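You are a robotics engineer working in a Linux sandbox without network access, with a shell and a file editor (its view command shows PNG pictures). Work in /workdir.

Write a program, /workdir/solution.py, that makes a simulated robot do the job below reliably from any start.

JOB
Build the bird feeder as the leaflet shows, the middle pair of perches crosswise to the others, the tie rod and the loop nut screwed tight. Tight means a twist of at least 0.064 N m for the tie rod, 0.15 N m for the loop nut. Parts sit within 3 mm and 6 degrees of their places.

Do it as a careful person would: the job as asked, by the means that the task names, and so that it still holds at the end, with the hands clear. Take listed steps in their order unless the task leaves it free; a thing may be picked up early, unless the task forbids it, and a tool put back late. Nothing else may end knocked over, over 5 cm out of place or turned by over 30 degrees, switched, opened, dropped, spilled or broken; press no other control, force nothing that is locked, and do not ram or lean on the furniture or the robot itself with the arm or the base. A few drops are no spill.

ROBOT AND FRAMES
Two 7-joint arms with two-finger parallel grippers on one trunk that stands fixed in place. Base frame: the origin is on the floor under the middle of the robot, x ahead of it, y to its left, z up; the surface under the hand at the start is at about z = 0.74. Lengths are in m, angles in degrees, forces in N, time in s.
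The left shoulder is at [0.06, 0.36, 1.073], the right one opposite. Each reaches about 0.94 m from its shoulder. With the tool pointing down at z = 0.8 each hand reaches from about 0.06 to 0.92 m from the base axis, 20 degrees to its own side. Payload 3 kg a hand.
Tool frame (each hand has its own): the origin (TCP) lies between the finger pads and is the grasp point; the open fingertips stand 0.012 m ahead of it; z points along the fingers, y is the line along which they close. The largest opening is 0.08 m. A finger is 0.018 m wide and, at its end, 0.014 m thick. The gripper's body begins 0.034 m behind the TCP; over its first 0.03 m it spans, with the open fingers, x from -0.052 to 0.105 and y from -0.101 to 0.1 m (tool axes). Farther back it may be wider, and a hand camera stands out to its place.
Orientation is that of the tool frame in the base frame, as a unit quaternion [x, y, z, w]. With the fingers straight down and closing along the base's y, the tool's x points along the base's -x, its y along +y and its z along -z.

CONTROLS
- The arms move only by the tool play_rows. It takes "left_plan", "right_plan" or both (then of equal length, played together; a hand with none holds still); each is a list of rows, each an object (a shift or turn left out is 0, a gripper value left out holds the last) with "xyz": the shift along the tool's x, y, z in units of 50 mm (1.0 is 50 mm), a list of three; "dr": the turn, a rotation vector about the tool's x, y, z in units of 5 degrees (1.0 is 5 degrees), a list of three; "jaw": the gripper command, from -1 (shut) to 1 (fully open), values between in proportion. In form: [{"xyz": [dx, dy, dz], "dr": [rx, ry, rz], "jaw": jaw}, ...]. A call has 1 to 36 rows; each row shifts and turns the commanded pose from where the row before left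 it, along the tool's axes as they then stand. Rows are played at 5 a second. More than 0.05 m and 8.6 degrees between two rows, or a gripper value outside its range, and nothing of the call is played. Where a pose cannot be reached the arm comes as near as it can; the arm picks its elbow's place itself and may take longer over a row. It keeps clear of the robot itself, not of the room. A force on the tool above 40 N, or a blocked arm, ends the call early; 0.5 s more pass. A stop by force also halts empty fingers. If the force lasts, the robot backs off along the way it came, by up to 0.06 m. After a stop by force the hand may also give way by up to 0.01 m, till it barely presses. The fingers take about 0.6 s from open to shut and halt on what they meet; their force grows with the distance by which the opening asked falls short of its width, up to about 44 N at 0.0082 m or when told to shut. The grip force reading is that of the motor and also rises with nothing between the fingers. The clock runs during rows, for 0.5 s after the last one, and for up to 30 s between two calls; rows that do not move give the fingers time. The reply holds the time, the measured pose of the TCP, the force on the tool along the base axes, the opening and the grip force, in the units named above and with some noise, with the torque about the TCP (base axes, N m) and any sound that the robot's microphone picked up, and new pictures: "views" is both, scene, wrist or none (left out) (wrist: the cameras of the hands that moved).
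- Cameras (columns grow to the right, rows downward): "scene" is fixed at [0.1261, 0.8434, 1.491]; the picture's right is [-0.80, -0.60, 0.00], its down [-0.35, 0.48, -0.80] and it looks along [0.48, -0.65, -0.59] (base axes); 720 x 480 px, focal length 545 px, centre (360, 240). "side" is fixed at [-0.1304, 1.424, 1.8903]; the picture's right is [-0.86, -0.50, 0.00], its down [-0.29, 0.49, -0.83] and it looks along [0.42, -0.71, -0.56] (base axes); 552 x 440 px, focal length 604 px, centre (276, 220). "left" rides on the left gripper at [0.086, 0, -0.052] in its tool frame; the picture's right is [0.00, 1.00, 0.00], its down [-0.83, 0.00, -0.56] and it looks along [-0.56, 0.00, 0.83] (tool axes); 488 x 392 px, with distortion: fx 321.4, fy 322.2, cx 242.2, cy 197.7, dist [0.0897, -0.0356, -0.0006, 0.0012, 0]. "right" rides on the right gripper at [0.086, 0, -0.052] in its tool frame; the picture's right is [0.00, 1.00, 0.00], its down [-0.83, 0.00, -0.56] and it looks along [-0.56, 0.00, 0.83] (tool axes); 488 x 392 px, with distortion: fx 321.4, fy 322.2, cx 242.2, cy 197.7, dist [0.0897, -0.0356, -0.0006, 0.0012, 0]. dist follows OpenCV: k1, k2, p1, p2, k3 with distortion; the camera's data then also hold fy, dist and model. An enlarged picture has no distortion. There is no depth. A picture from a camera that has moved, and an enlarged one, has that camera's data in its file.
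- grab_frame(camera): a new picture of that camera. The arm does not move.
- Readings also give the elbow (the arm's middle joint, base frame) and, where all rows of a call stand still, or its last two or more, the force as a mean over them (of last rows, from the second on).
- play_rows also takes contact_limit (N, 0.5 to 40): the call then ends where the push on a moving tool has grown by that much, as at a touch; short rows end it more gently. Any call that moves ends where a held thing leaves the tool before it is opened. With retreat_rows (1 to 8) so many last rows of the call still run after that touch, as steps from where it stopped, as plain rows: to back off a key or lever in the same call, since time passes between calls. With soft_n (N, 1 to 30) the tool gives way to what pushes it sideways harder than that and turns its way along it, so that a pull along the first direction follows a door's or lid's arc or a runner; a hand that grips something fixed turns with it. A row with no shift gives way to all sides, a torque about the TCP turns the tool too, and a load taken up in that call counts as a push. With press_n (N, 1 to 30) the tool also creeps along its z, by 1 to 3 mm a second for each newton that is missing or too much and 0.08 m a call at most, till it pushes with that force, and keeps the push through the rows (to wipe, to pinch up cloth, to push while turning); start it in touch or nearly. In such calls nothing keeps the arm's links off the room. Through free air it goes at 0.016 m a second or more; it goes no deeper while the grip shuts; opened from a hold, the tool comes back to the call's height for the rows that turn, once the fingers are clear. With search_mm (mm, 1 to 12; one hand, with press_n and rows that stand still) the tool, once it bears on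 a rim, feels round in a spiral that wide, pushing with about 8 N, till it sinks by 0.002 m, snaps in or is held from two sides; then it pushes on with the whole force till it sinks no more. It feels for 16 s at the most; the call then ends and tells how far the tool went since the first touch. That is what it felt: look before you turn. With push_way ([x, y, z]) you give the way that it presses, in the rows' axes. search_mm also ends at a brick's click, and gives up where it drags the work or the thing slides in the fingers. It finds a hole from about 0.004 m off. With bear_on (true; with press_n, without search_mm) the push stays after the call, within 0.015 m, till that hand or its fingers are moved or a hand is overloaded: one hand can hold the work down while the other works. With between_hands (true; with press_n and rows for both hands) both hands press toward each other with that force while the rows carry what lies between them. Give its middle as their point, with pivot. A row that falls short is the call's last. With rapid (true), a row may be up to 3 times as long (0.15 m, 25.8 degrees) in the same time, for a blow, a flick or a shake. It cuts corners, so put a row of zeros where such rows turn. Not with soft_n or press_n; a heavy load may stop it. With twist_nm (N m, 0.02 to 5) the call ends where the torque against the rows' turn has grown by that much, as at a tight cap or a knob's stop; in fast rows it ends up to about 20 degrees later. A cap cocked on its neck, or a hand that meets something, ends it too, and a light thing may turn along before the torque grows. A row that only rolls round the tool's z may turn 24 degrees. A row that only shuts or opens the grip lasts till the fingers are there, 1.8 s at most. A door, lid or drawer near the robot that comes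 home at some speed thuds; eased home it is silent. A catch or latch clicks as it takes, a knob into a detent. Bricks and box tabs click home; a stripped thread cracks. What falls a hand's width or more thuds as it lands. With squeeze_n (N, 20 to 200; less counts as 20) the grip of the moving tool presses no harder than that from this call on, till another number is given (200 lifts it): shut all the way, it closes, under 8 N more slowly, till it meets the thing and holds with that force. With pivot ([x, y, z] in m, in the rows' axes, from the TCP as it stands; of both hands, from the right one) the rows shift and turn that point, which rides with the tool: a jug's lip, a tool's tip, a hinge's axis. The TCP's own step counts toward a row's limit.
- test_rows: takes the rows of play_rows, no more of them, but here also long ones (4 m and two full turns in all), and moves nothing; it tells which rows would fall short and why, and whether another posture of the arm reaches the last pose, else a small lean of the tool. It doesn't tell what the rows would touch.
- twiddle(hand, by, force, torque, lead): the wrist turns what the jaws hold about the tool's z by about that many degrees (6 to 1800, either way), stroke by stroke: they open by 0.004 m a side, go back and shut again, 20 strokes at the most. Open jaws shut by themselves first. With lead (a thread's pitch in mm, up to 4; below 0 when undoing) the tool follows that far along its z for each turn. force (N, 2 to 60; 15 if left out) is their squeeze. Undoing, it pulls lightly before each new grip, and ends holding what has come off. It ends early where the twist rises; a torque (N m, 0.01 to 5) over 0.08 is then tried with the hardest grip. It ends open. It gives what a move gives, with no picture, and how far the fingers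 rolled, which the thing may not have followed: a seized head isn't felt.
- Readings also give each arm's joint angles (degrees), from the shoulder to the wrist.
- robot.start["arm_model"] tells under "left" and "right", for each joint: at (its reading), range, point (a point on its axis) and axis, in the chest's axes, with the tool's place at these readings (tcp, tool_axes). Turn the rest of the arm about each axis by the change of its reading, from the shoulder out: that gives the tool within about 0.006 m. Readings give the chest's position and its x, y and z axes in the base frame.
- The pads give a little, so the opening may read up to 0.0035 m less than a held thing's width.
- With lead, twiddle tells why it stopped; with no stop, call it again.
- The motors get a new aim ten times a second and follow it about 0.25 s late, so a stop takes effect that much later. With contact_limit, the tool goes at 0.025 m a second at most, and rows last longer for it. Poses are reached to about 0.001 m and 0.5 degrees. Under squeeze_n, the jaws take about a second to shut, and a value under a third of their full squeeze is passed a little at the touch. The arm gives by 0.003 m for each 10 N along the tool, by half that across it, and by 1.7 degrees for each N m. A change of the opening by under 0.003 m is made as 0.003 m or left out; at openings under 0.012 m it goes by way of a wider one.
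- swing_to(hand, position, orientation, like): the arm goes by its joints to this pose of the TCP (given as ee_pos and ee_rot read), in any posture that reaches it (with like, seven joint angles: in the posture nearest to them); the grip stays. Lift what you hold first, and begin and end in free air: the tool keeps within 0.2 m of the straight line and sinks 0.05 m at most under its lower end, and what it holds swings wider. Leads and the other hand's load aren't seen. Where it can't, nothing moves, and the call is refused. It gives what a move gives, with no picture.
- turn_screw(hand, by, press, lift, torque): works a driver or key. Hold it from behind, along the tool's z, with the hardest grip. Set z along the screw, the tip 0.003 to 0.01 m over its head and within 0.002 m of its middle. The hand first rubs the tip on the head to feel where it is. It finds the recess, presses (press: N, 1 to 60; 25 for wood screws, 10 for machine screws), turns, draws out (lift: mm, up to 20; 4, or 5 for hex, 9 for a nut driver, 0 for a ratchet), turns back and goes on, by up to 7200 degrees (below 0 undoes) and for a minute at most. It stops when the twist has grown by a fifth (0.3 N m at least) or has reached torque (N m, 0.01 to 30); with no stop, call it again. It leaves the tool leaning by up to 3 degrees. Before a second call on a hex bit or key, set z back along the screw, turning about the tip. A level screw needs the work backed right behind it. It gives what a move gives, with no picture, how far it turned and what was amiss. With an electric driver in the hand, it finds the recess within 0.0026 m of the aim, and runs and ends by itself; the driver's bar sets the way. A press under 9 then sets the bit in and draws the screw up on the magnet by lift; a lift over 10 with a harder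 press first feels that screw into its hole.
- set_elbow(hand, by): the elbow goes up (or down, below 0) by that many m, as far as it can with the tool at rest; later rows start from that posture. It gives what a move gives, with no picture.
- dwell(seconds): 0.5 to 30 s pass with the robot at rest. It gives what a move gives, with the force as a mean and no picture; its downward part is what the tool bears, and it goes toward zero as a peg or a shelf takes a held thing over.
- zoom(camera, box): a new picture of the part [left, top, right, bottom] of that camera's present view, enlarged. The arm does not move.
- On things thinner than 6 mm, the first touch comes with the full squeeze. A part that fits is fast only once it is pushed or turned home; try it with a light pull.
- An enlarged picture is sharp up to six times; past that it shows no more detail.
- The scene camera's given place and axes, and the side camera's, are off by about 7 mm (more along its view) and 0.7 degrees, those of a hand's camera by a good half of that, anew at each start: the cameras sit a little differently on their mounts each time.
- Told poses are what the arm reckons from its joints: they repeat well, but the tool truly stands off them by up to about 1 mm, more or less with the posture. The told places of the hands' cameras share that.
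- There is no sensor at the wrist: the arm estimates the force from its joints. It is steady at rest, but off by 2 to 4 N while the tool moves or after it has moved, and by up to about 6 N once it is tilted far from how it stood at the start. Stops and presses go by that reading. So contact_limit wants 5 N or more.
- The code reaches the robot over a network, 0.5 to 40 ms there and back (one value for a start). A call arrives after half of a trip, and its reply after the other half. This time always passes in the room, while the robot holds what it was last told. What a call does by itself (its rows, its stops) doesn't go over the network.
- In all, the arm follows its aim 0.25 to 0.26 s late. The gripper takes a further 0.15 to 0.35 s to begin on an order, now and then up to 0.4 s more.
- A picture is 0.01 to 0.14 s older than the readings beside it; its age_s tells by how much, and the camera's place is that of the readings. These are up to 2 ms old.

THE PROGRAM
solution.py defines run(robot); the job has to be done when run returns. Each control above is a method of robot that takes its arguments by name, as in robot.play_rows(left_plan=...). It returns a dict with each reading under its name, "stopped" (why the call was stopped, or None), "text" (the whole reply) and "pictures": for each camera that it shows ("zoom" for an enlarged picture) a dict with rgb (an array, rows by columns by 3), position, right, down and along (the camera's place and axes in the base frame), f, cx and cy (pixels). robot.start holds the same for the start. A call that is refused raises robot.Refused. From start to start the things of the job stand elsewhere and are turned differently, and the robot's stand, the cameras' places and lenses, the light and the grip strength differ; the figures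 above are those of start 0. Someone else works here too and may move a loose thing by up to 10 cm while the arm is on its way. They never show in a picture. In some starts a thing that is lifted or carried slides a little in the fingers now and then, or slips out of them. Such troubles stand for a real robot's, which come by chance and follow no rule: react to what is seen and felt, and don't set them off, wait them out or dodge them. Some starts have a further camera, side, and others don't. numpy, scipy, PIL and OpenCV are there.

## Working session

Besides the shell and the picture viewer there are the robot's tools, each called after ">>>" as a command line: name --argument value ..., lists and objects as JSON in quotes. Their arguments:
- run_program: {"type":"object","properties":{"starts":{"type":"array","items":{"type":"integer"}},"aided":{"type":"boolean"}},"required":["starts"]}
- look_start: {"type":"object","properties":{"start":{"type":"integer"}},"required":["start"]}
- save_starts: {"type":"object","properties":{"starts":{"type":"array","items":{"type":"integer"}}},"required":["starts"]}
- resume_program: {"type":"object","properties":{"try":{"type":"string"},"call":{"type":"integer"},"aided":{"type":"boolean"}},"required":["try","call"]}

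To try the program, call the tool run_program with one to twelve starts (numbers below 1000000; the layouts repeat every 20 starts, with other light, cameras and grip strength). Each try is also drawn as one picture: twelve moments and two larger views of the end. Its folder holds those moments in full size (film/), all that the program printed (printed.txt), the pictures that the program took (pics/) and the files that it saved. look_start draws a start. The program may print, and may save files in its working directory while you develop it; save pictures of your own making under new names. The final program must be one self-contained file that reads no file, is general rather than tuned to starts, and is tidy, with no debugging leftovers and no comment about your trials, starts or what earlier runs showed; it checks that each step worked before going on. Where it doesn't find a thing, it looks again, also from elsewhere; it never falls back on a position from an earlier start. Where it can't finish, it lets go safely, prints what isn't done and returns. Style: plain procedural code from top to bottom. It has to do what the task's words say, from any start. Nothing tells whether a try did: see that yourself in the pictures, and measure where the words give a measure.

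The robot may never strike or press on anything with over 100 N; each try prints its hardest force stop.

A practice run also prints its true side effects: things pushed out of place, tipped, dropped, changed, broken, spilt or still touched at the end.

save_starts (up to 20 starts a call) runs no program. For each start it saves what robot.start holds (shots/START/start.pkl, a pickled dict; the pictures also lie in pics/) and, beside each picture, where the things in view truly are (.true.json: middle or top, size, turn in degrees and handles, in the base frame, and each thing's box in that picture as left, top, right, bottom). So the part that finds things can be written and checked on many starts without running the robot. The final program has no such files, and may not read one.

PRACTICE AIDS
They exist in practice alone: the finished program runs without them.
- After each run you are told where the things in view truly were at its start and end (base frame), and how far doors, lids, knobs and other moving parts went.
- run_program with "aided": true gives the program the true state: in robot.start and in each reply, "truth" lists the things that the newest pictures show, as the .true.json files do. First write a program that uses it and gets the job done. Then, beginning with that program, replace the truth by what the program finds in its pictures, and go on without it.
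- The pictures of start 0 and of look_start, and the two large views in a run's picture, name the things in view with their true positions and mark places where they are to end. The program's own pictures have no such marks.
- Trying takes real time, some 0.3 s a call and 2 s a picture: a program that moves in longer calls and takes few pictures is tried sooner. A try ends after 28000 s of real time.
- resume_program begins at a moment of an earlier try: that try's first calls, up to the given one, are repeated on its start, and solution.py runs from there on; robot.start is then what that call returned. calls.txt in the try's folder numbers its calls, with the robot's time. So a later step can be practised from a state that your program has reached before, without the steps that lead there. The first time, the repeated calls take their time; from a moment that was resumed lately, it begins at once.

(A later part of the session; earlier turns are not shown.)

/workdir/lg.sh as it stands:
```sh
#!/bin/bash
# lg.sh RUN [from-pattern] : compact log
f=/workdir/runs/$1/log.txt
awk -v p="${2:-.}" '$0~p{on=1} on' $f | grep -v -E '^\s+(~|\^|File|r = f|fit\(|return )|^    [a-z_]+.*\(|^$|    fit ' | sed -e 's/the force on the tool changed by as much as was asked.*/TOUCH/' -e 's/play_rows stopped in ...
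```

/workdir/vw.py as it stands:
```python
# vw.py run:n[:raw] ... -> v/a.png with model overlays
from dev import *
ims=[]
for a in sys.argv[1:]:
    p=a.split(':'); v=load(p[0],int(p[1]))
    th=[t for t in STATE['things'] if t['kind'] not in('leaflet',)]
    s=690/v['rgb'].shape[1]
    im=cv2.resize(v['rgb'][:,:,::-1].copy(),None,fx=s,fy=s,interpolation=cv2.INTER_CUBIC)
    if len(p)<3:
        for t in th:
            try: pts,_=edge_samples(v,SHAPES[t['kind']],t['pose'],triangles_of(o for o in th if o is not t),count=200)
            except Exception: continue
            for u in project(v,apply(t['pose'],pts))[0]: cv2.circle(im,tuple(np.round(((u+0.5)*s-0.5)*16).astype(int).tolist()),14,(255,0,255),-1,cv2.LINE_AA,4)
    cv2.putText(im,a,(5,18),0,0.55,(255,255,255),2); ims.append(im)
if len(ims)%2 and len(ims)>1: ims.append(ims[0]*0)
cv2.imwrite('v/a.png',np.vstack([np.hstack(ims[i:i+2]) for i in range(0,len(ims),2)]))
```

```bash
cd /workdir && for s in 1 3 5 8 10; do echo == $s; ./lg.sh 022_start$s . 170 | grep -E "PRINT|STEP 14|heard|checkpoint end" | head -30; done; ./lg.sh 022_start8 'STEP 13' 190
```

```text
== 1
[446s c254 v52] PRINT Watching from elsewhere: the left arm finds no clear way
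[446s c254 v52] PRINT Watching from elsewhere: the left arm finds no clear way
[758s c477 v107] PRINT Fitting the perch: no hand can get at the perch.
[787s c494 v112] PRINT Watching from elsewhere: the left arm finds no clear way
[818s c519 v119] PRINT Fitting the perch: no hand can get at the perch.
[830s c525 v122] PRINT Fitting the perch: no hand can get at the perch.
[966s c619 v143] STEP 14 roof
[1032s c669 v151] PRINT Fitting the roof: the roof doesn't sit right.
[1137s c738 v182] PRINT Fitting the roof: no roof is to be seen.
[1226s c796 v208] PRINT Fitting the roof: no roof is to be seen.
[1321s c854 v234] PRINT Fitting the roof: no roof is to be seen.
[1413s c912 v260] PRINT Fitting the roof: no roof is to be seen.
[1506s c970 v286] PRINT Fitting the roof: no roof is to be seen.
[1599s c1028 v312] PRINT Fitting the roof: no roof is to be seen.
[1599s c1028 v312] PRINT Stopped, as the roof can't be fitted. Not fitted: roof, nut.
[1605s c1029 v312] checkpoint end cpu 295 real 1923
== 3
[702s c415 v90] PRINT Watching from elsewhere: the left arm finds no clear way
[749s c448 v98] PRINT Fitting the tube: the tube has slipped out of the fingers.
[842s c507 v117] PRINT Fitting the block: the block isn't where it was seen.
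[1031s c627 v148] PRINT Fitting the perch: the perch doesn't go into its seat.
[1112s c686 v164] STEP 14 roof
[1170s c731 v172] PRINT Fitting the roof: the roof doesn't sit right.
[1297s c800 v203] PRINT Fitting the roof: no roof is to be seen.
[1413s c858 v229] PRINT Fitting the roof: no roof is to be seen.
[1530s c916 v255] PRINT Fitting the roof: no roof is to be seen.
[1646s c974 v281] PRINT Fitting the roof: no roof is to be seen.
[1767s c1032 v307] PRINT Fitting the roof: no roof is to be seen.
[1882s c1090 v333] PRINT Fitting the roof: no roof is to be seen.
[1882s c1090 v333] PRINT Stopped, as the roof can't be fitted. Not fitted: roof, nut.
[1895s c1091 v333] checkpoint end cpu 489 real 2352
== 5
[454s c263 v54] PRINT Watching from elsewhere: the left arm finds no clear way
[998s c633 v144] STEP 14 roof
[1055s c680 v152] PRINT Fitting the roof: the roof doesn't sit right.
[1162s c749 v183] PRINT Fitting the roof: no roof is to be seen.
[1255s c807 v209] PRINT Fitting the roof: no roof is to be seen.
[1345s c865 v235] PRINT Fitting the roof: no roof is to be seen.
[1438s c923 v261] PRINT Fitting the roof: no roof is to be seen.
[1532s c981 v287] PRINT Fitting the roof: no roof is to be seen.
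[1625s c1039 v313] PRINT Fitting the roof: no roof is to be seen.
[1625s c1039 v313] PRINT Stopped, as the roof can't be fitted. Not fitted: roof, nut.
[1631s c1040 v313] checkpoint end cpu 305 real 1940
== 8
[479s c263 v55] PRINT Watching from elsewhere: the left arm finds no clear way
[479s c263 v55] PRINT Watching from elsewhere: the left arm finds no clear way
[998s c627 v139] STEP 14 roof
[1222s c770 v157] PRINT The feeder is built.
[1232s c771 v157] checkpoint end cpu 131 real 1698
== 10
[523s c300 v60] PRINT Fitting the perch: the perch has met something on its way down.
[548s c315 v64] PRINT Fitting the perch: the perch can't be fitted as it was held.
[768s c460 v96] PRINT Watching from elsewhere: the left arm finds no clear way
[896s c551 v115] PRINT Fitting the perch: the perch doesn't sit right.
[949s c580 v126] PRINT Fitting the perch: no hand can get at the perch.
[1110s c679 v149] PRINT Fitting the perch: the perch doesn't sit right.
[1162s c706 v160] PRINT Fitting the perch: no hand can get at the perch.
[1177s c714 v163] PRINT Fitting the perch: no hand can get at the perch.
[1191s c722 v166] PRINT Fitting the perch: no hand can get at the perch.
[1206s c731 v169] PRINT Fitting the perch: no hand can get at the perch.
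[1206s c731 v169] PRINT Stopped, as the perch can't be fitted. Not fitted: perch, tube, block, perch, perch, tube, roof, nut.
[1212s c733 v169] checkpoint end cpu 198 real 1464
[955s c594 v131] STEP 13 tube
[963s c598 v132]   looked tube [('tube', 0.82, 'err [-0.3  0.8  0.8] lean 0.1/0 yaw 76.1/-14.0')]
[967s c601 v133]   sharpen left tube err [-0.2  0.8 -0.2] lean 0.2/0 yaw -103.9/-14.0
[972s c604 v133]   grasp left tube 0.05
[975s c606 v134]   hold err [-0.   0.3 -0.4] lean 0.2/0 yaw -103.8/-14.0
[980s c610 v135]   hold err [ 0.9  0.8 -0.5] lean 0.2/0 yaw -145.6/-55.0
[980s c611 v136]   rod top [0.5376 0.0077 1.0395] axis [0.5357 0.006 ]
[986s c614 v137]   hold err [ 0.7  0.4 -0.6] lean 0.3/0 yaw -145.6/-55.0
[986s c614 v137]   support err [-0.3  0.1 -0.3] lean 0.0/0 yaw 124.5/124.0
[987s c616 v138]   hold err [ 0.9  0.8 -0.7] lean 0.6/0 yaw -145.1/-55.0
[987s c616 v138]   support err [-0.3  0.2 -0.4] lean 0.0/0 yaw 124.5/124.0
[993s c623 v138]   descend True [ 0.2 -0.   0.7] [0.7, 1.4, 1.4]
[998s c627 v139]   seated True err [ 0.6  0.2 -0.2] lean 0.1/0 yaw 124.7/-55.0
[998s c627 v139] checkpoint s14 cpu 116 real 1215
[998s c627 v139] STEP 14 roof
[1006s c631 v140]   looked roof [('roof', 0.83, 'err [ 0.4  0.7 -0.1] lean 0.1/0 yaw 84.4/84.0')]
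[1011s c634 v141]   sharpen right roof err [0.1 0.3 0.6] lean 0.1/0 yaw 84.4/84.0
[1017s c637 v141]   grasp right roof 0.0236
[1020s c639 v142]   hold err [-0.3  0.5  0.7] lean 0.3/0 yaw 84.4/84.0
[1025s c643 v143]   hold err [-0.4  0.5  0.4] lean 0.2/0 yaw 124.9/125.0
[1025s c644 v144]   rod top [0.5355 0.0059 1.04  ] axis [0.536  0.0065]
[1038s c655 v144]   descend True [  0.3  -0.  -21.8] [-0.3, -0.9, -1.5]
[1045s c662 v144]   descend True [ 0.  -0.2  0.6] [-1.1, 1.5, 0.0]
[1054s c669 v146]   seated True err [ 1.4 -0.3 -0.2] lean 0.1/0 yaw 124.6/124.0
[1054s c669 v146] checkpoint s15 cpu 119 real 1283
[1054s c669 v146] STEP 15 nut
[1061s c673 v147]   looked nut [('nut', 0.78, 'no truth')]
[1068s c676 v148]   sharpen right nut no truth
[1074s c679 v148]   grasp right nut 0.0213
[1077s c681 v149]   hold no truth
[1086s c686 v151]   hold no truth
[1095s c692 v151]   grasp left nut 0.0051
[1100s c695 v151]   handed over from right
[1100s c696 v152]   hold no truth
[1104s c699 v153]   hold no truth
[1104s c700 v154]   rod top [0.5354 0.0065 1.0404] axis [0.536  0.0065]
[1115s c711 v154]   ! row 3 (left hand): TOUCH
[1116s c712 v154]   ! row 3 (left hand): TOUCH
[1118s c712 v154]   descend False [0.  0.4 5.8] [1.0, 2.4, 0.9]
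[1123s c715 v154]   stroke 187 False [0.5353 0.0055 1.0667] [4.0, -1.4, -0.3] -0.08
[1125s c718 v155]   caught True
[1131s c721 v155]   grasp left nut 0.0059
[1137s c724 v155]   stroke 181 False [0.5348 0.0076 1.0669] [-0.8, 0.8, 3.6] -0.02
[1142s c727 v155]   grasp left nut 0.0059
[1148s c730 v155]   stroke 180 False [0.535  0.0072 1.066 ] [0.3, 2.4, 4.8] 0.03
[1153s c733 v155]   grasp left nut 0.0059
[1160s c736 v155]   stroke 180 False [0.5353 0.0069 1.0656] [0.4, 3.2, 3.0] 0.0
[1165s c739 v155]   grasp left nut 0.0059
[1170s c742 v155]   stroke 180 False [0.5351 0.0072 1.0652] [1.1, 1.4, 6.5] -0.01
[1176s c745 v155]   grasp left nut 0.0059
[1182s c748 v155]   stroke 180 False [0.5348 0.0076 1.0643] [-0.4, 3.1, 3.2] 0.16
[1188s c751 v155]   grasp left nut 0.0055
[1194s c754 v155]   stroke 180 False [0.535  0.0071 1.063 ] [1.5, 2.9, 2.2] 0.0
[1199s c757 v155]   grasp left nut 0.0055
[1205s c760 v155]   stroke 180 False [0.5359 0.0074 1.0625] [4.0, 2.5, 0.3] 0.02
[1210s c763 v155]   grasp left nut 0.0049
[1210s c765 v155]   ! row 3 (left hand): the torque grew by the amount asked; the commanded pose is n 
[1211s c765 v155]   stroke 180 True [0.5354 0.0061 1.0621] [1.4, -0.7, 2.0] 0.13
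[1222s c769 v156]   feeder err [-0.4  2.   0. ] lean 0.0/0 yaw -64.7/115.0
[1222s c770 v157]   seated True no truth
[1222s c770 v157] PRINT The feeder is built.
[1232s c771 v157] checkpoint end cpu 131 real 1698
```

View /workdir/runs/022_start8/film.png

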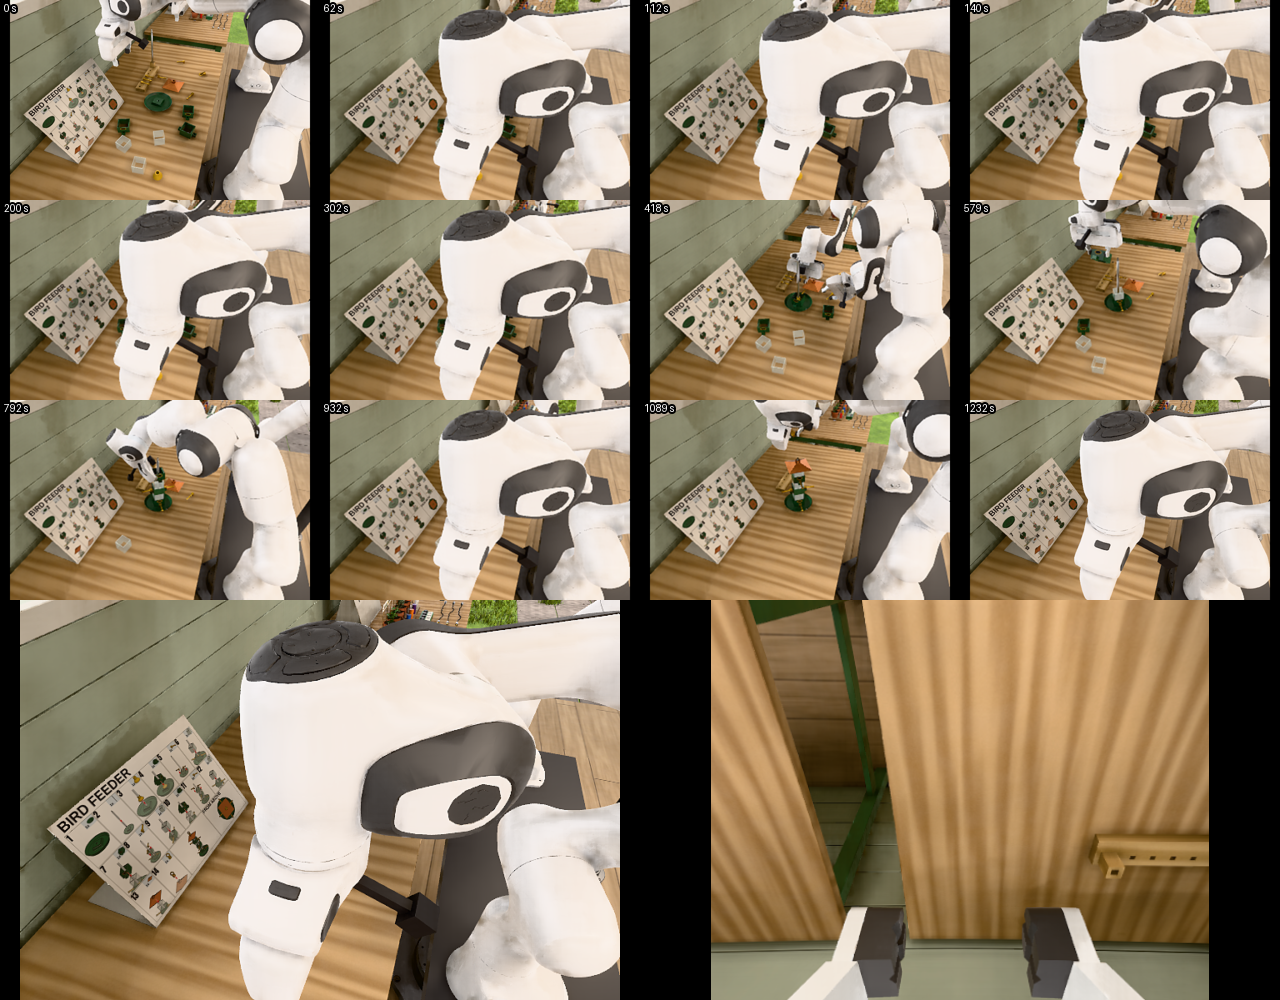

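```bash
cd /workdir && python3 vw.py 022_start8:141 022_start8:145 022_start8:146 022_start8:148 022_start8:151 022_start8:152 && cp v/a.png v/b.png; python3 vw.py 022_start8:153 022_start8:155 022_start8:156 022_start8:157; awk '/STEP 14/{on=1} on' runs/022_start1/log.txt | cut -c1-150 | head -50; tail -30 runs/022_start8/calls.txt | cut -c1-200
```

```text
[966s c619 v143] STEP 14 roof
[975s c624 v144]   looked roof [('roof', 0.89, 'err [-0.  -0.3  0. ] lean 0.1/0 yaw 85.0/85.0')]
[984s c629 v145]     fit roof [144, 145] 0.85 [-0.3  0.1  0. ] [-0.3 -0.3 -0.5]
[984s c629 v145]     fit roof [145] 0.82 [ 0. -0. -0.] [ 0.  0. -0.]
[984s c629 v145]   sharpen left roof err [-0.3 -0.2  0. ] lean 0.3/0 yaw 174.5/85.0
[992s c635 v145]   grasp left roof 0.0235
[995s c637 v146]     fit roof [146] 0.82 [ 0.6 -0.3  0.3] [ 0.1  0.3 -0.2]
[995s c637 v146]   hold err [-0.7  0.4  0.1] lean 0.2/0 yaw 174.4/85.0
[1002s c641 v147]     fit roof [147] 0.80 [ 0.2 -0.4  0.3] [-0.   0.2 -0.2]
[1002s c641 v147]   hold err [-0.2 -0.2 -0.3] lean 0.3/0 yaw -63.6/-153.0
[1002s c642 v148]     fit rod [148] 0.69 [ 0.1 -1.3 -0.5] [ 0.2 -0.2  0. ]
[1002s c642 v148]   rod top [ 0.614  -0.0484  1.0414] axis [ 0.614  -0.0473]
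[1015s c653 v148]   descend True [ -0.2  -0.  -21.4] [-0.7, -0.6, -1.0]
[1021s c660 v148]   descend True [-0.3  0.1  0.5] [-1.8, -0.8, -1.5]
[1026s c664 v149]     fit tube [149] 0.00 [ 0. -0.  0.] [ 0.  0. -0.]
[1031s c667 v150]     fit tube [150] 0.00 [ 0. -0.  0.] [ 0.  0. -0.]
[1032s c669 v151]     fit tube [151] 0.00 [ 0. -0.  0.] [ 0.  0. -0.]
[1032s c669 v151] PRINT Fitting the roof: the roof doesn't sit right.
[1032s c669 v151] checkpoint h4 cpu 125 real 1257
[1044s c673 v153]   located err [2.1 0.  0. ] lean 0.0/0 yaw -153.3/-61.0
[1044s c673 v153]     fit roof [152, 153] 0.83 [1.8 0.2 0.8] [-0.1 -0.2 -0.7]
[1044s c673 v153]     fit roof [152, 153] 0.83 [ 1.8  0.2 -1.7] [-0.1 -0.1 -0.8]
[1044s c673 v153]     fit roof [152, 153] 0.83 [ 1.7  0.2 -4.1] [-0.2 -0.1 -0.8]
[1044s c673 v153]     fit roof [152, 153] 0.83 [ 1.8 -0.3  0.7] [ -0.1  -0.2 -15.7]
[1044s c673 v153]     fit roof [152, 153] 0.83 [ 1.8 -0.3 -1.7] [ -0.2  -0.2 -15.7]
[1044s c673 v153]     fit roof [152, 153] 0.83 [ 1.8 -0.3 -4.1] [ -0.2  -0.1 -15.8]
[1044s c673 v153]     fit roof [152, 153] 0.21 [-0.2 -1.9 -0.9] [-1.5  2.5 -6.2]
[1044s c673 v153]     fit roof [152, 153] 0.20 [-0.9  0.1 -2.7] [-4.   1.7 -8.9]
[1044s c673 v153]     fit roof [152, 153] 0.20 [ 2.   0.8 -2.4] [-4.6 -1.3 -6.5]
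[1044s c673 v153]     fit roof [152, 153] 0.18 [ 2.6 -4.6 -0.5] [-4.  -2.4  3.5]
[1044s c673 v153]     fit roof [152, 153] 0.16 [ 1.8 -3.3 -0.7] [-4.6 -1.1  4.4]
[1044s c673 v153]     fit roof [152, 153] 0.17 [-0.9 -1.1 -1.3] [-2.8 -2.  -1.4]
[1044s c673 v153]     fit roof [152, 153] 0.19 [ 0.3 -4.6  0.3] [-4.1  1.1  4. ]
[1044s c673 v153]     fit roof [152, 153] 0.24 [ 0.8 -0.8  1.1] [-3.5  0.   8.8]
[1044s c673 v153]     fit roof [152, 153] 0.25 [ 0.3 -0.3 -2.9] [-1.5  2.9  8. ]
[1044s c673 v153]     fit roof [152, 153] 0.82 [ 0.6 -1.7  0.8] [-0.2  0.2 14.2]
[1044s c673 v153]     fit roof [152, 153] 0.82 [ 0.6 -1.7 -1.6] [-0.2  0.2 14.2]
[1044s c673 v153]     fit roof [152, 153] 0.82 [ 0.6 -1.6 -4.1] [-0.2  0.2 14.2]
[1044s c673 v153]   at place (0.83, 'err [0.7 0.  0.5] lean 0.2/0 yaw 116.7/-153.0')
[1057s c675 v154]     fit tube [154] 0.00 [ 0. -0.  0.] [ 0.  0. -0.]
[1058s c677 v155]     fit tube [155] 0.00 [ 0. -0.  0.] [ 0.  0. -0.]
[1059s c679 v156]     fit tube [156] 0.00 [ 0. -0.  0.] [ 0.  0. -0.]
[1063s c683 v158]   looked roof []
[1137s c738 v182] PRINT Fitting the roof: no roof is to be seen.
[1137s c738 v182] checkpoint h5 cpu 159 real 1392
[1154s c742 v184]   located err [1.6 0.7 0. ] lean 0.0/0 yaw -153.0/-61.0
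[1226s c796 v208] PRINT Fitting the roof: no roof is to be seen.
[1226s c796 v208] checkpoint h6 cpu 187 real 1502
[1243s c800 v210]   located err [2.1 0.6 0. ] lean 0.0/0 yaw -153.3/-61.0
[1321s c854 v234] PRINT Fitting the roof: no roof is to be seen.
741 1170.3 s play_rows
742 1172.2 s play_rows
743 1174.4 s play_rows
744 1176.1 s play_rows
745 1176.8 s play_rows
746 1181.8 s play_rows
747 1182.5 s play_rows
748 1183.6 s play_rows
749 1185.7 s play_rows
750 1187.7 s play_rows
751 1188.4 s play_rows
752 1193.7 s play_rows
753 1194.4 s play_rows
754 1195.6 s play_rows
755 1197.7 s play_rows
756 1199.4 s play_rows
757 1200.1 s play_rows
758 1203.9 s play_rows
759 1204.6 s play_rows
760 1205.7 s play_rows
761 1207.8 s play_rows
762 1209.8 s play_rows
763 1210.5 s play_rows
764 1211.4 s play_rows
765 1212.5 s play_rows
766 1220.3 s play_rows
767 1222.2 s play_rows
768 1222.2 s zoom
769 1226.5 s zoom
770 1232.1 s swing_to
```

View /workdir/v/b.png

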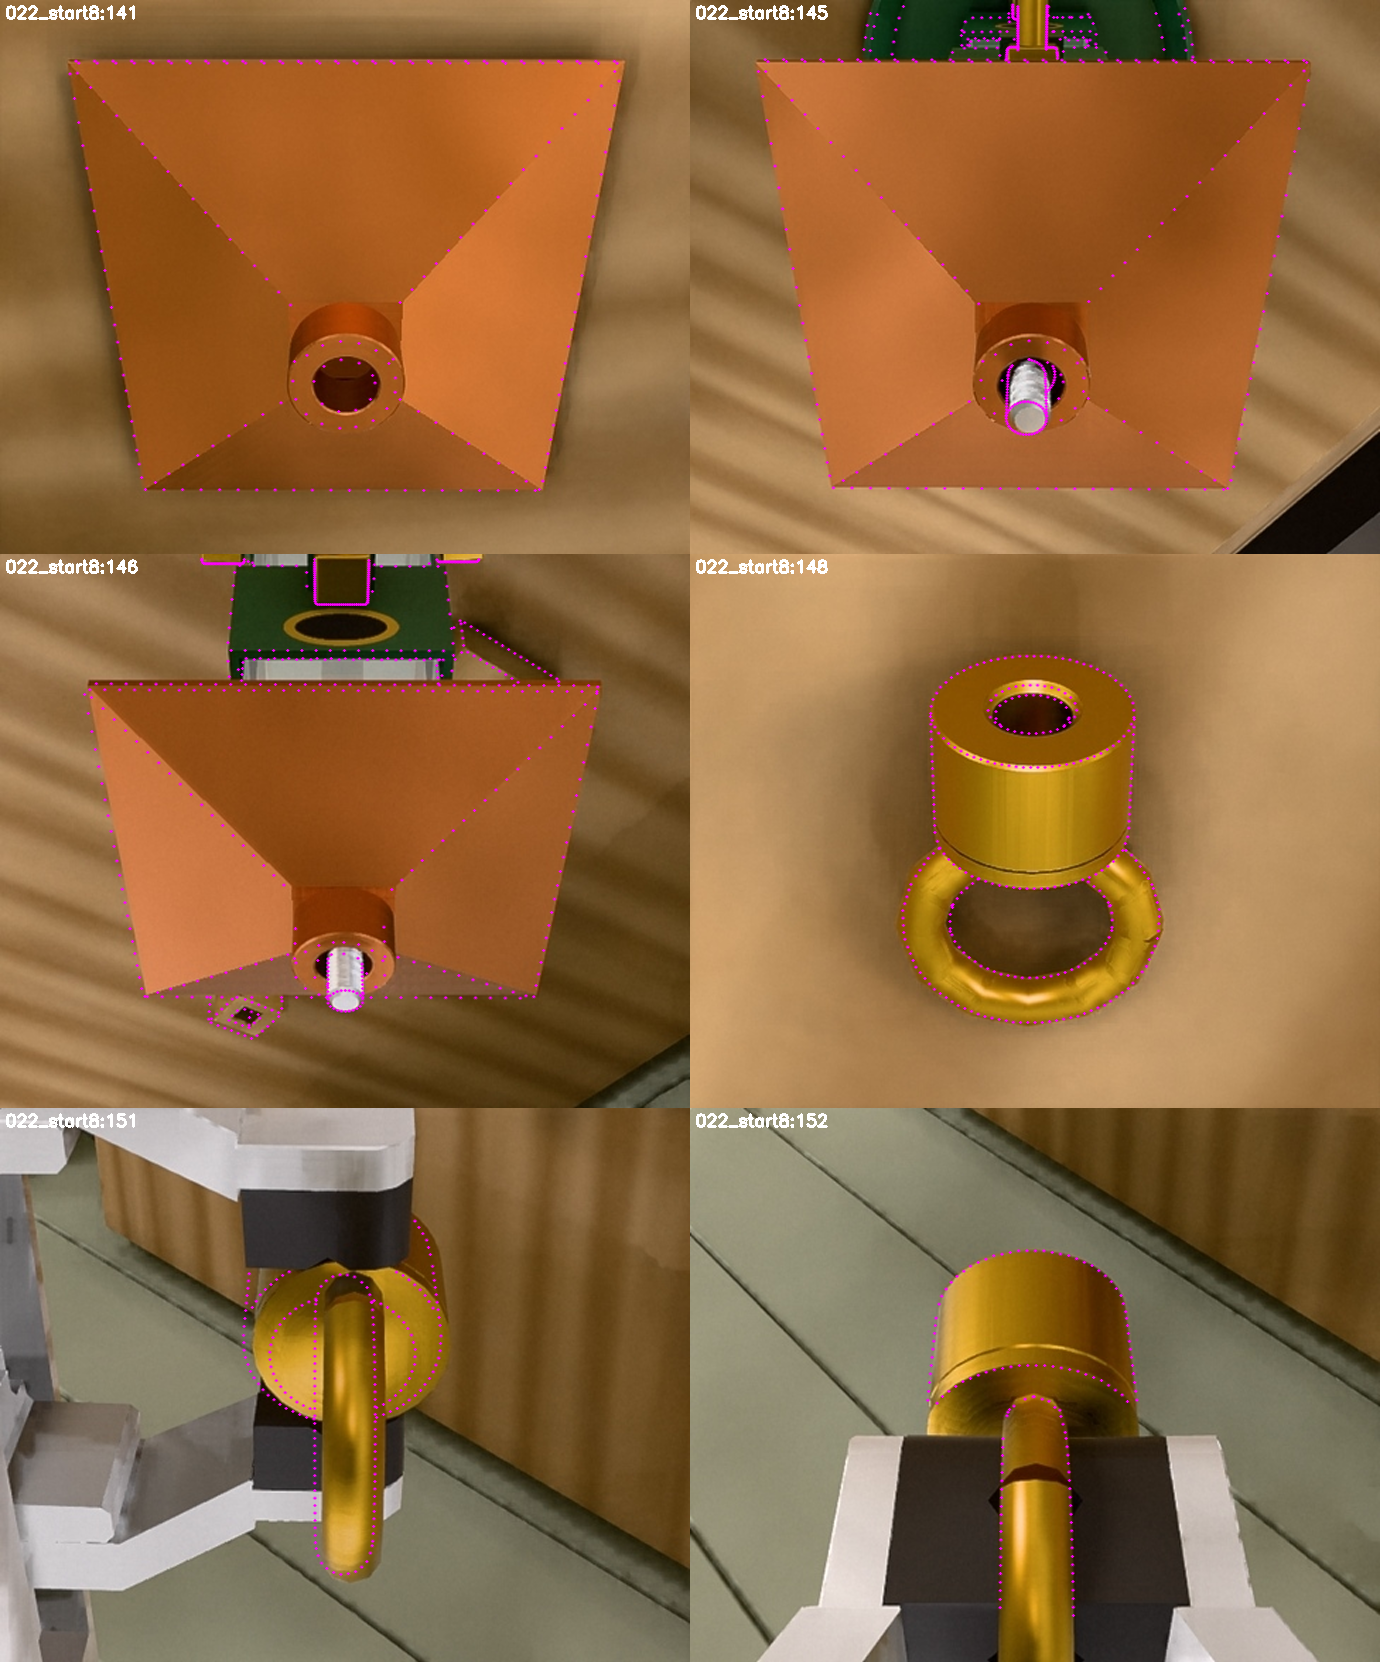

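View /workdir/v/a.png

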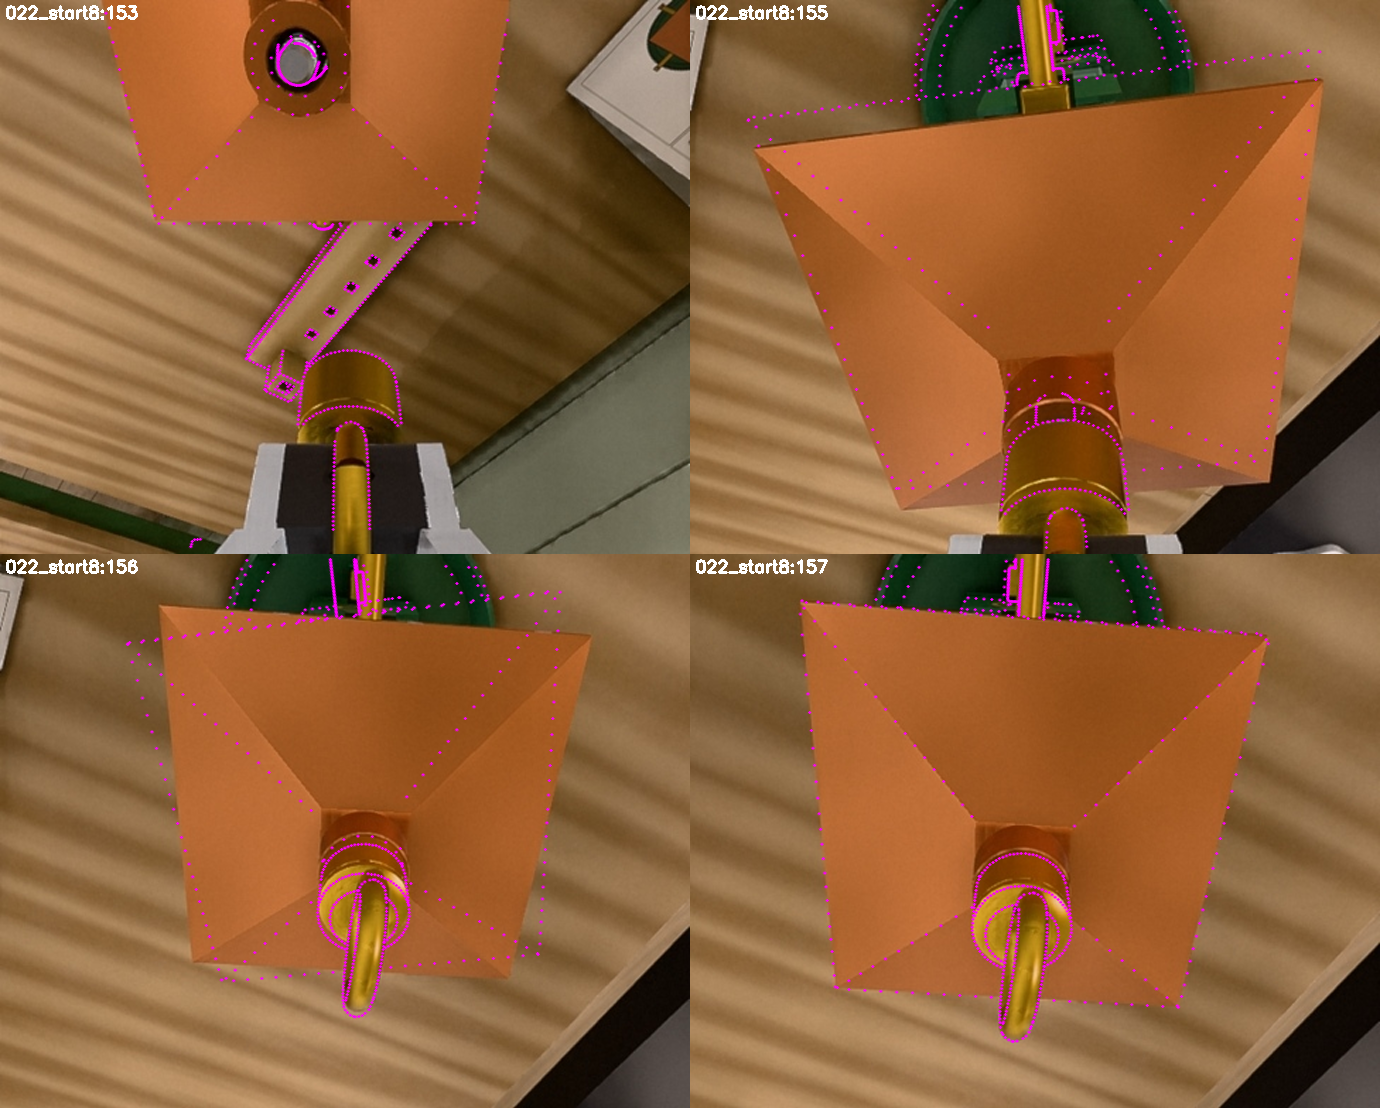

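```bash
cd /workdir && ./lg.sh 022_start10 'STEP 3' 150 | grep -v -E "looked|checkpoint s" | head -100 | cut -c1-140
```

```text
[398s c217 v41] STEP 3 perch
[410s c225 v43]   feeder err [ 0.2 -0.3  0. ] lean 0.0/0 yaw 84.9/-5.0
[424s c235 v44]   feeder err [-0.4  0.2  0. ] lean 0.0/0 yaw 38.8/-51.0
[424s c235 v44]   turned 60 err [-0.4  0.2  0. ] lean 0.0/0 yaw 38.8/-51.0
[428s c238 v45]   sharpen right perch err [-0.   0.3 -0.6] lean 14.3/15 yaw -141.3/-141.0
[437s c244 v45]   grasp right perch 0.0132
[439s c246 v46]   hold err [-1.4 -1.  -0.8] lean 18.2/14 yaw -140.8/-141.0
[446s c248 v46]   watcher left [0.7047 0.185  0.8907] perch way -51
[448s c251 v48]   hold err [ 0.4 -0.6 -0.4] lean 0.8/4 yaw -51.6/-52.0
[448s c251 v48]   support err [0.1 0.5 0.5] lean 0.0/0 yaw 128.6/129.0
[449s c254 v50]   hold err [-0.1 -0.3  0.9] lean 2.8/3 yaw -51.7/-52.0
[449s c254 v50]   support err [0.2 0.4 0.5] lean 0.0/0 yaw 128.6/129.0
[452s c257 v52]   hold err [0.2 0.6 0.5] lean 0.5/1 yaw -51.3/-51.0
[452s c257 v52]   support err [0.2 0.8 0.5] lean 0.0/0 yaw 128.6/129.0
[459s c264 v52]   descend True [ 0.1 -0.4  0.5] [-0.9, 1.9, 2.3]
[464s c269 v54]   seated True err [-0.   0.2  0.3] lean 5.8/5 yaw -51.4/-51.0
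[464s c269 v54] STEP 4 perch
[484s c279 v57]   feeder err [ 0.8 -0.1  0. ] lean 0.0/0 yaw 39.2/-51.0
[497s c286 v58]   feeder err [0. 1. 0.] lean 0.0/0 yaw -147.3/166.0
[497s c286 v58]   turned 180 err [0. 1. 0.] lean 0.0/0 yaw -147.3/166.0
[503s c290 v59]   sharpen right perch err [-0.   0.3  0.1] lean 1.8/2 yaw -164.0/-164.0
[510s c294 v59]   grasp right perch 0.0132
[512s c296 v60]   hold err [-0.5  0.2  0.7] lean 1.5/2 yaw -163.7/-164.0
[520s c298 v60]   watcher left [0.7185 0.1611 0.8908] perch way -58
[520s c299 v60]   ! row 3 (right hand): TOUCH
[522s c300 v60]   ! row 2 (right hand): TOUCH
[523s c300 v60] PRINT Fitting the perch: the perch has met something on its way down.
[523s c300 v60] checkpoint h1 cpu 77 real 633
[532s c306 v62]   located err [-0.3  0.4  0. ] lean 0.0/0 yaw -102.6/166.0
[532s c307 v63]   hold err [-0.9 -0.2 -0.3] lean 23.0/19 yaw 179.9/-179.0
[532s c308 v64]   hold err [-0.9 -0.2 -0.3] lean 23.0/19 yaw 179.9/-179.0
[548s c315 v64]   put down right
[548s c315 v64] PRINT Fitting the perch: the perch can't be fitted as it was held.
[548s c315 v64] checkpoint h2 cpu 80 real 664
[559s c320 v66]   located err [-0.2 -0.1  0. ] lean 0.0/0 yaw -102.9/166.0
[574s c328 v68]   feeder err [-0.2 -1.   0. ] lean 0.0/0 yaw -102.4/166.0
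[586s c337 v69]   feeder err [-1.1  0.3  0. ] lean 0.0/0 yaw -122.5/146.0
[586s c337 v69]   turned 30 err [-1.1  0.3  0. ] lean 0.0/0 yaw -122.5/146.0
[592s c340 v70]   sharpen right perch err [0.5 0.9 0.2] lean 13.7/13 yaw -133.8/-134.0
[597s c343 v70]   grasp right perch 0.0132
[600s c345 v71]   hold err [-0.3  0.1 -0.5] lean 10.4/13 yaw -133.7/-134.0
[608s c348 v71]   watcher left [0.6555 0.2451 0.8901] perch way -33
[609s c351 v73]   hold err [ 1.   0.1 -0.5] lean 0.3/3 yaw -32.4/-33.0
[609s c351 v73]   support err [0.2 0.8 0.1] lean 0.0/0 yaw -32.9/-33.0
[611s c354 v75]   hold err [ 0.6 -0.1 -0.9] lean 0.5/3 yaw -32.8/-33.0
[611s c354 v75]   support err [0.  0.7 0.4] lean 0.0/0 yaw -32.9/-33.0
[618s c361 v75]   descend True [-0.2 -0.1 -0.3] [0.1, 1.0, 0.8]
[623s c366 v77]   seated True err [ 1.3 -0.   0.5] lean 5.9/5 yaw -33.0/-33.0
[623s c366 v77] STEP 5 tube
[633s c372 v79]   sharpen left tube err [0.2 0.3 0.2] lean 0.1/0 yaw -114.4/156.0
[640s c376 v79]   grasp left tube 0.0501
[643s c378 v80]   hold err [-0.4  0.8  0.1] lean 0.7/0 yaw -114.3/156.0
[647s c382 v81]   hold err [-0.5  0.8 -0.1] lean 1.8/1 yaw -122.7/147.0
[647s c383 v82]   rod top [0.4932 0.0631 1.041 ] axis [0.4925 0.0617]
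[661s c386 v83]   hold err [-0.1  1.  -0.3] lean 1.4/1 yaw -122.7/147.0
[661s c386 v83]   support err [ 0.3  0.4 -0. ] lean 0.0/0 yaw -33.5/-33.0
[669s c393 v83]   descend True [ 0.1  0.2 -0.1] [1.0, -0.4, -0.3]
[674s c397 v84]   seated True err [0.3 1.4 0.3] lean 0.3/0 yaw -33.7/147.0
[674s c397 v84] STEP 6 block
[699s c410 v88]   sharpen left block err [ 0.2  0.2 -0. ] lean 0.1/0 yaw 90.4/91.0
[707s c415 v88]   grasp left block 0.0579
[709s c417 v89]   hold err [-0.4  0.   0.4] lean 0.1/0 yaw 90.5/91.0
[714s c421 v90]   hold err [0.1 0.1 0.6] lean 0.3/0 yaw 56.4/57.0
[714s c422 v91]   rod top [0.4924 0.0622 1.0405] axis [0.4918 0.0624]
[723s c425 v92]   hold err [-0.1  0.5  0.2] lean 0.3/1 yaw 55.9/56.0
[723s c425 v92]   support err [0.5 0.5 0.4] lean 0.0/0 yaw -33.5/147.0
[730s c432 v92]   descend True [-0.4  0.7  0.5] [0.7, -0.2, -1.4]
[734s c436 v93]   seated True err [-0.4  0.4  0. ] lean 0.1/0 yaw 56.8/57.0
[734s c436 v93] STEP 7 perch
[748s c443 v95]   sharpen right perch err [ 0.5  0.1 -0.8] lean 2.1/2 yaw -164.0/-164.0
[754s c447 v95]   grasp right perch 0.0132
[756s c449 v96]   hold err [-0.7 -0.1  0.7] lean 0.4/2 yaw -163.7/-163.0
[768s c460 v96] PRINT Watching from elsewhere: the left arm finds no clear way
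[768s c460 v96]   watcher None None perch way -123
[770s c462 v97]   hold err [ 0.1 -0.5  0.6] lean 0.2/1 yaw -123.5/-123.0
[770s c462 v97]   support err [ 0.5 -0.1  0.3] lean 0.0/0 yaw 56.7/57.0
[771s c464 v98]   hold err [-0.4 -0.9  0.9] lean 0.0/1 yaw -123.0/-123.0
[771s c464 v98]   support err [ 0.7 -0.   0.4] lean 0.0/0 yaw 56.8/57.0
[778s c471 v98]   descend True [0.1 0.  0.3] [0.3, 1.7, 3.9]
[783s c475 v99]   seated True err [ 2.  -1.2  0.6] lean 4.7/5 yaw -123.4/-125.0
[783s c475 v99] STEP 8 perch
[798s c483 v101]   sharpen right perch err [ 0.4 -0.2 -1.1] lean 0.7/9 yaw -177.6/-177.0
[804s c486 v101]   grasp right perch 0.0135
[806s c488 v102]   hold err [0.  0.6 0.7] lean 3.9/5 yaw -177.8/-178.0
[818s c494 v102]   put down right
[827s c502 v104]   feeder err [-0.3 -0.7  0. ] lean 0.0/0 yaw -124.3/147.0
[841s c512 v105]   feeder err [-0.1  0.8  0. ] lean 0.0/0 yaw 87.7/87.0
[841s c512 v105]   turned 120 err [-0.1  0.8  0. ] lean 0.0/0 yaw 87.7/87.0
[850s c516 v106]   sharpen right perch err [-0.1  0.3 -0.5] lean 13.9/13 yaw -44.6/-44.0
[858s c522 v106]   grasp right perch 0.0132
[860s c524 v107]   hold err [ 0.5 -0.2  1.1] lean 14.0/14 yaw -44.9/-45.0
[868s c526 v107]   watcher left [0.7249 0.1145 0.9487] perch way -92
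[869s c529 v109]   hold err [-0.  -0.7  0.9] lean 0.5/1 yaw -92.5/-92.0
[869s c529 v109]   support err [-0.2  0.1  0.4] lean 0.0/0 yaw -93.0/-3.0
[870s c532 v111]   hold err [-0.2  0.1  0.5] lean 0.1/0 yaw -93.0/-93.0
[870s c532 v111]   support err [-0.3  0.1  0.5] lean 0.0/0 yaw -93.0/-3.0
[878s c539 v111]   descend True [-0.6 -0.2  0.2] [-0.5, 1.8, -0.5]
[883s c544 v113]   seated False err [-0.7  4.1 74.8] lean 1.1/6 yaw -92.7/-93.0
[888s c547 v114]   seated False err [-0.6  6.  74.8] lean 0.8/6 yaw -92.3/-93.0
[896s c551 v115]   seated False err [-0.8  5.6 74.7] lean 1.8/6 yaw -92.3/-93.0
```

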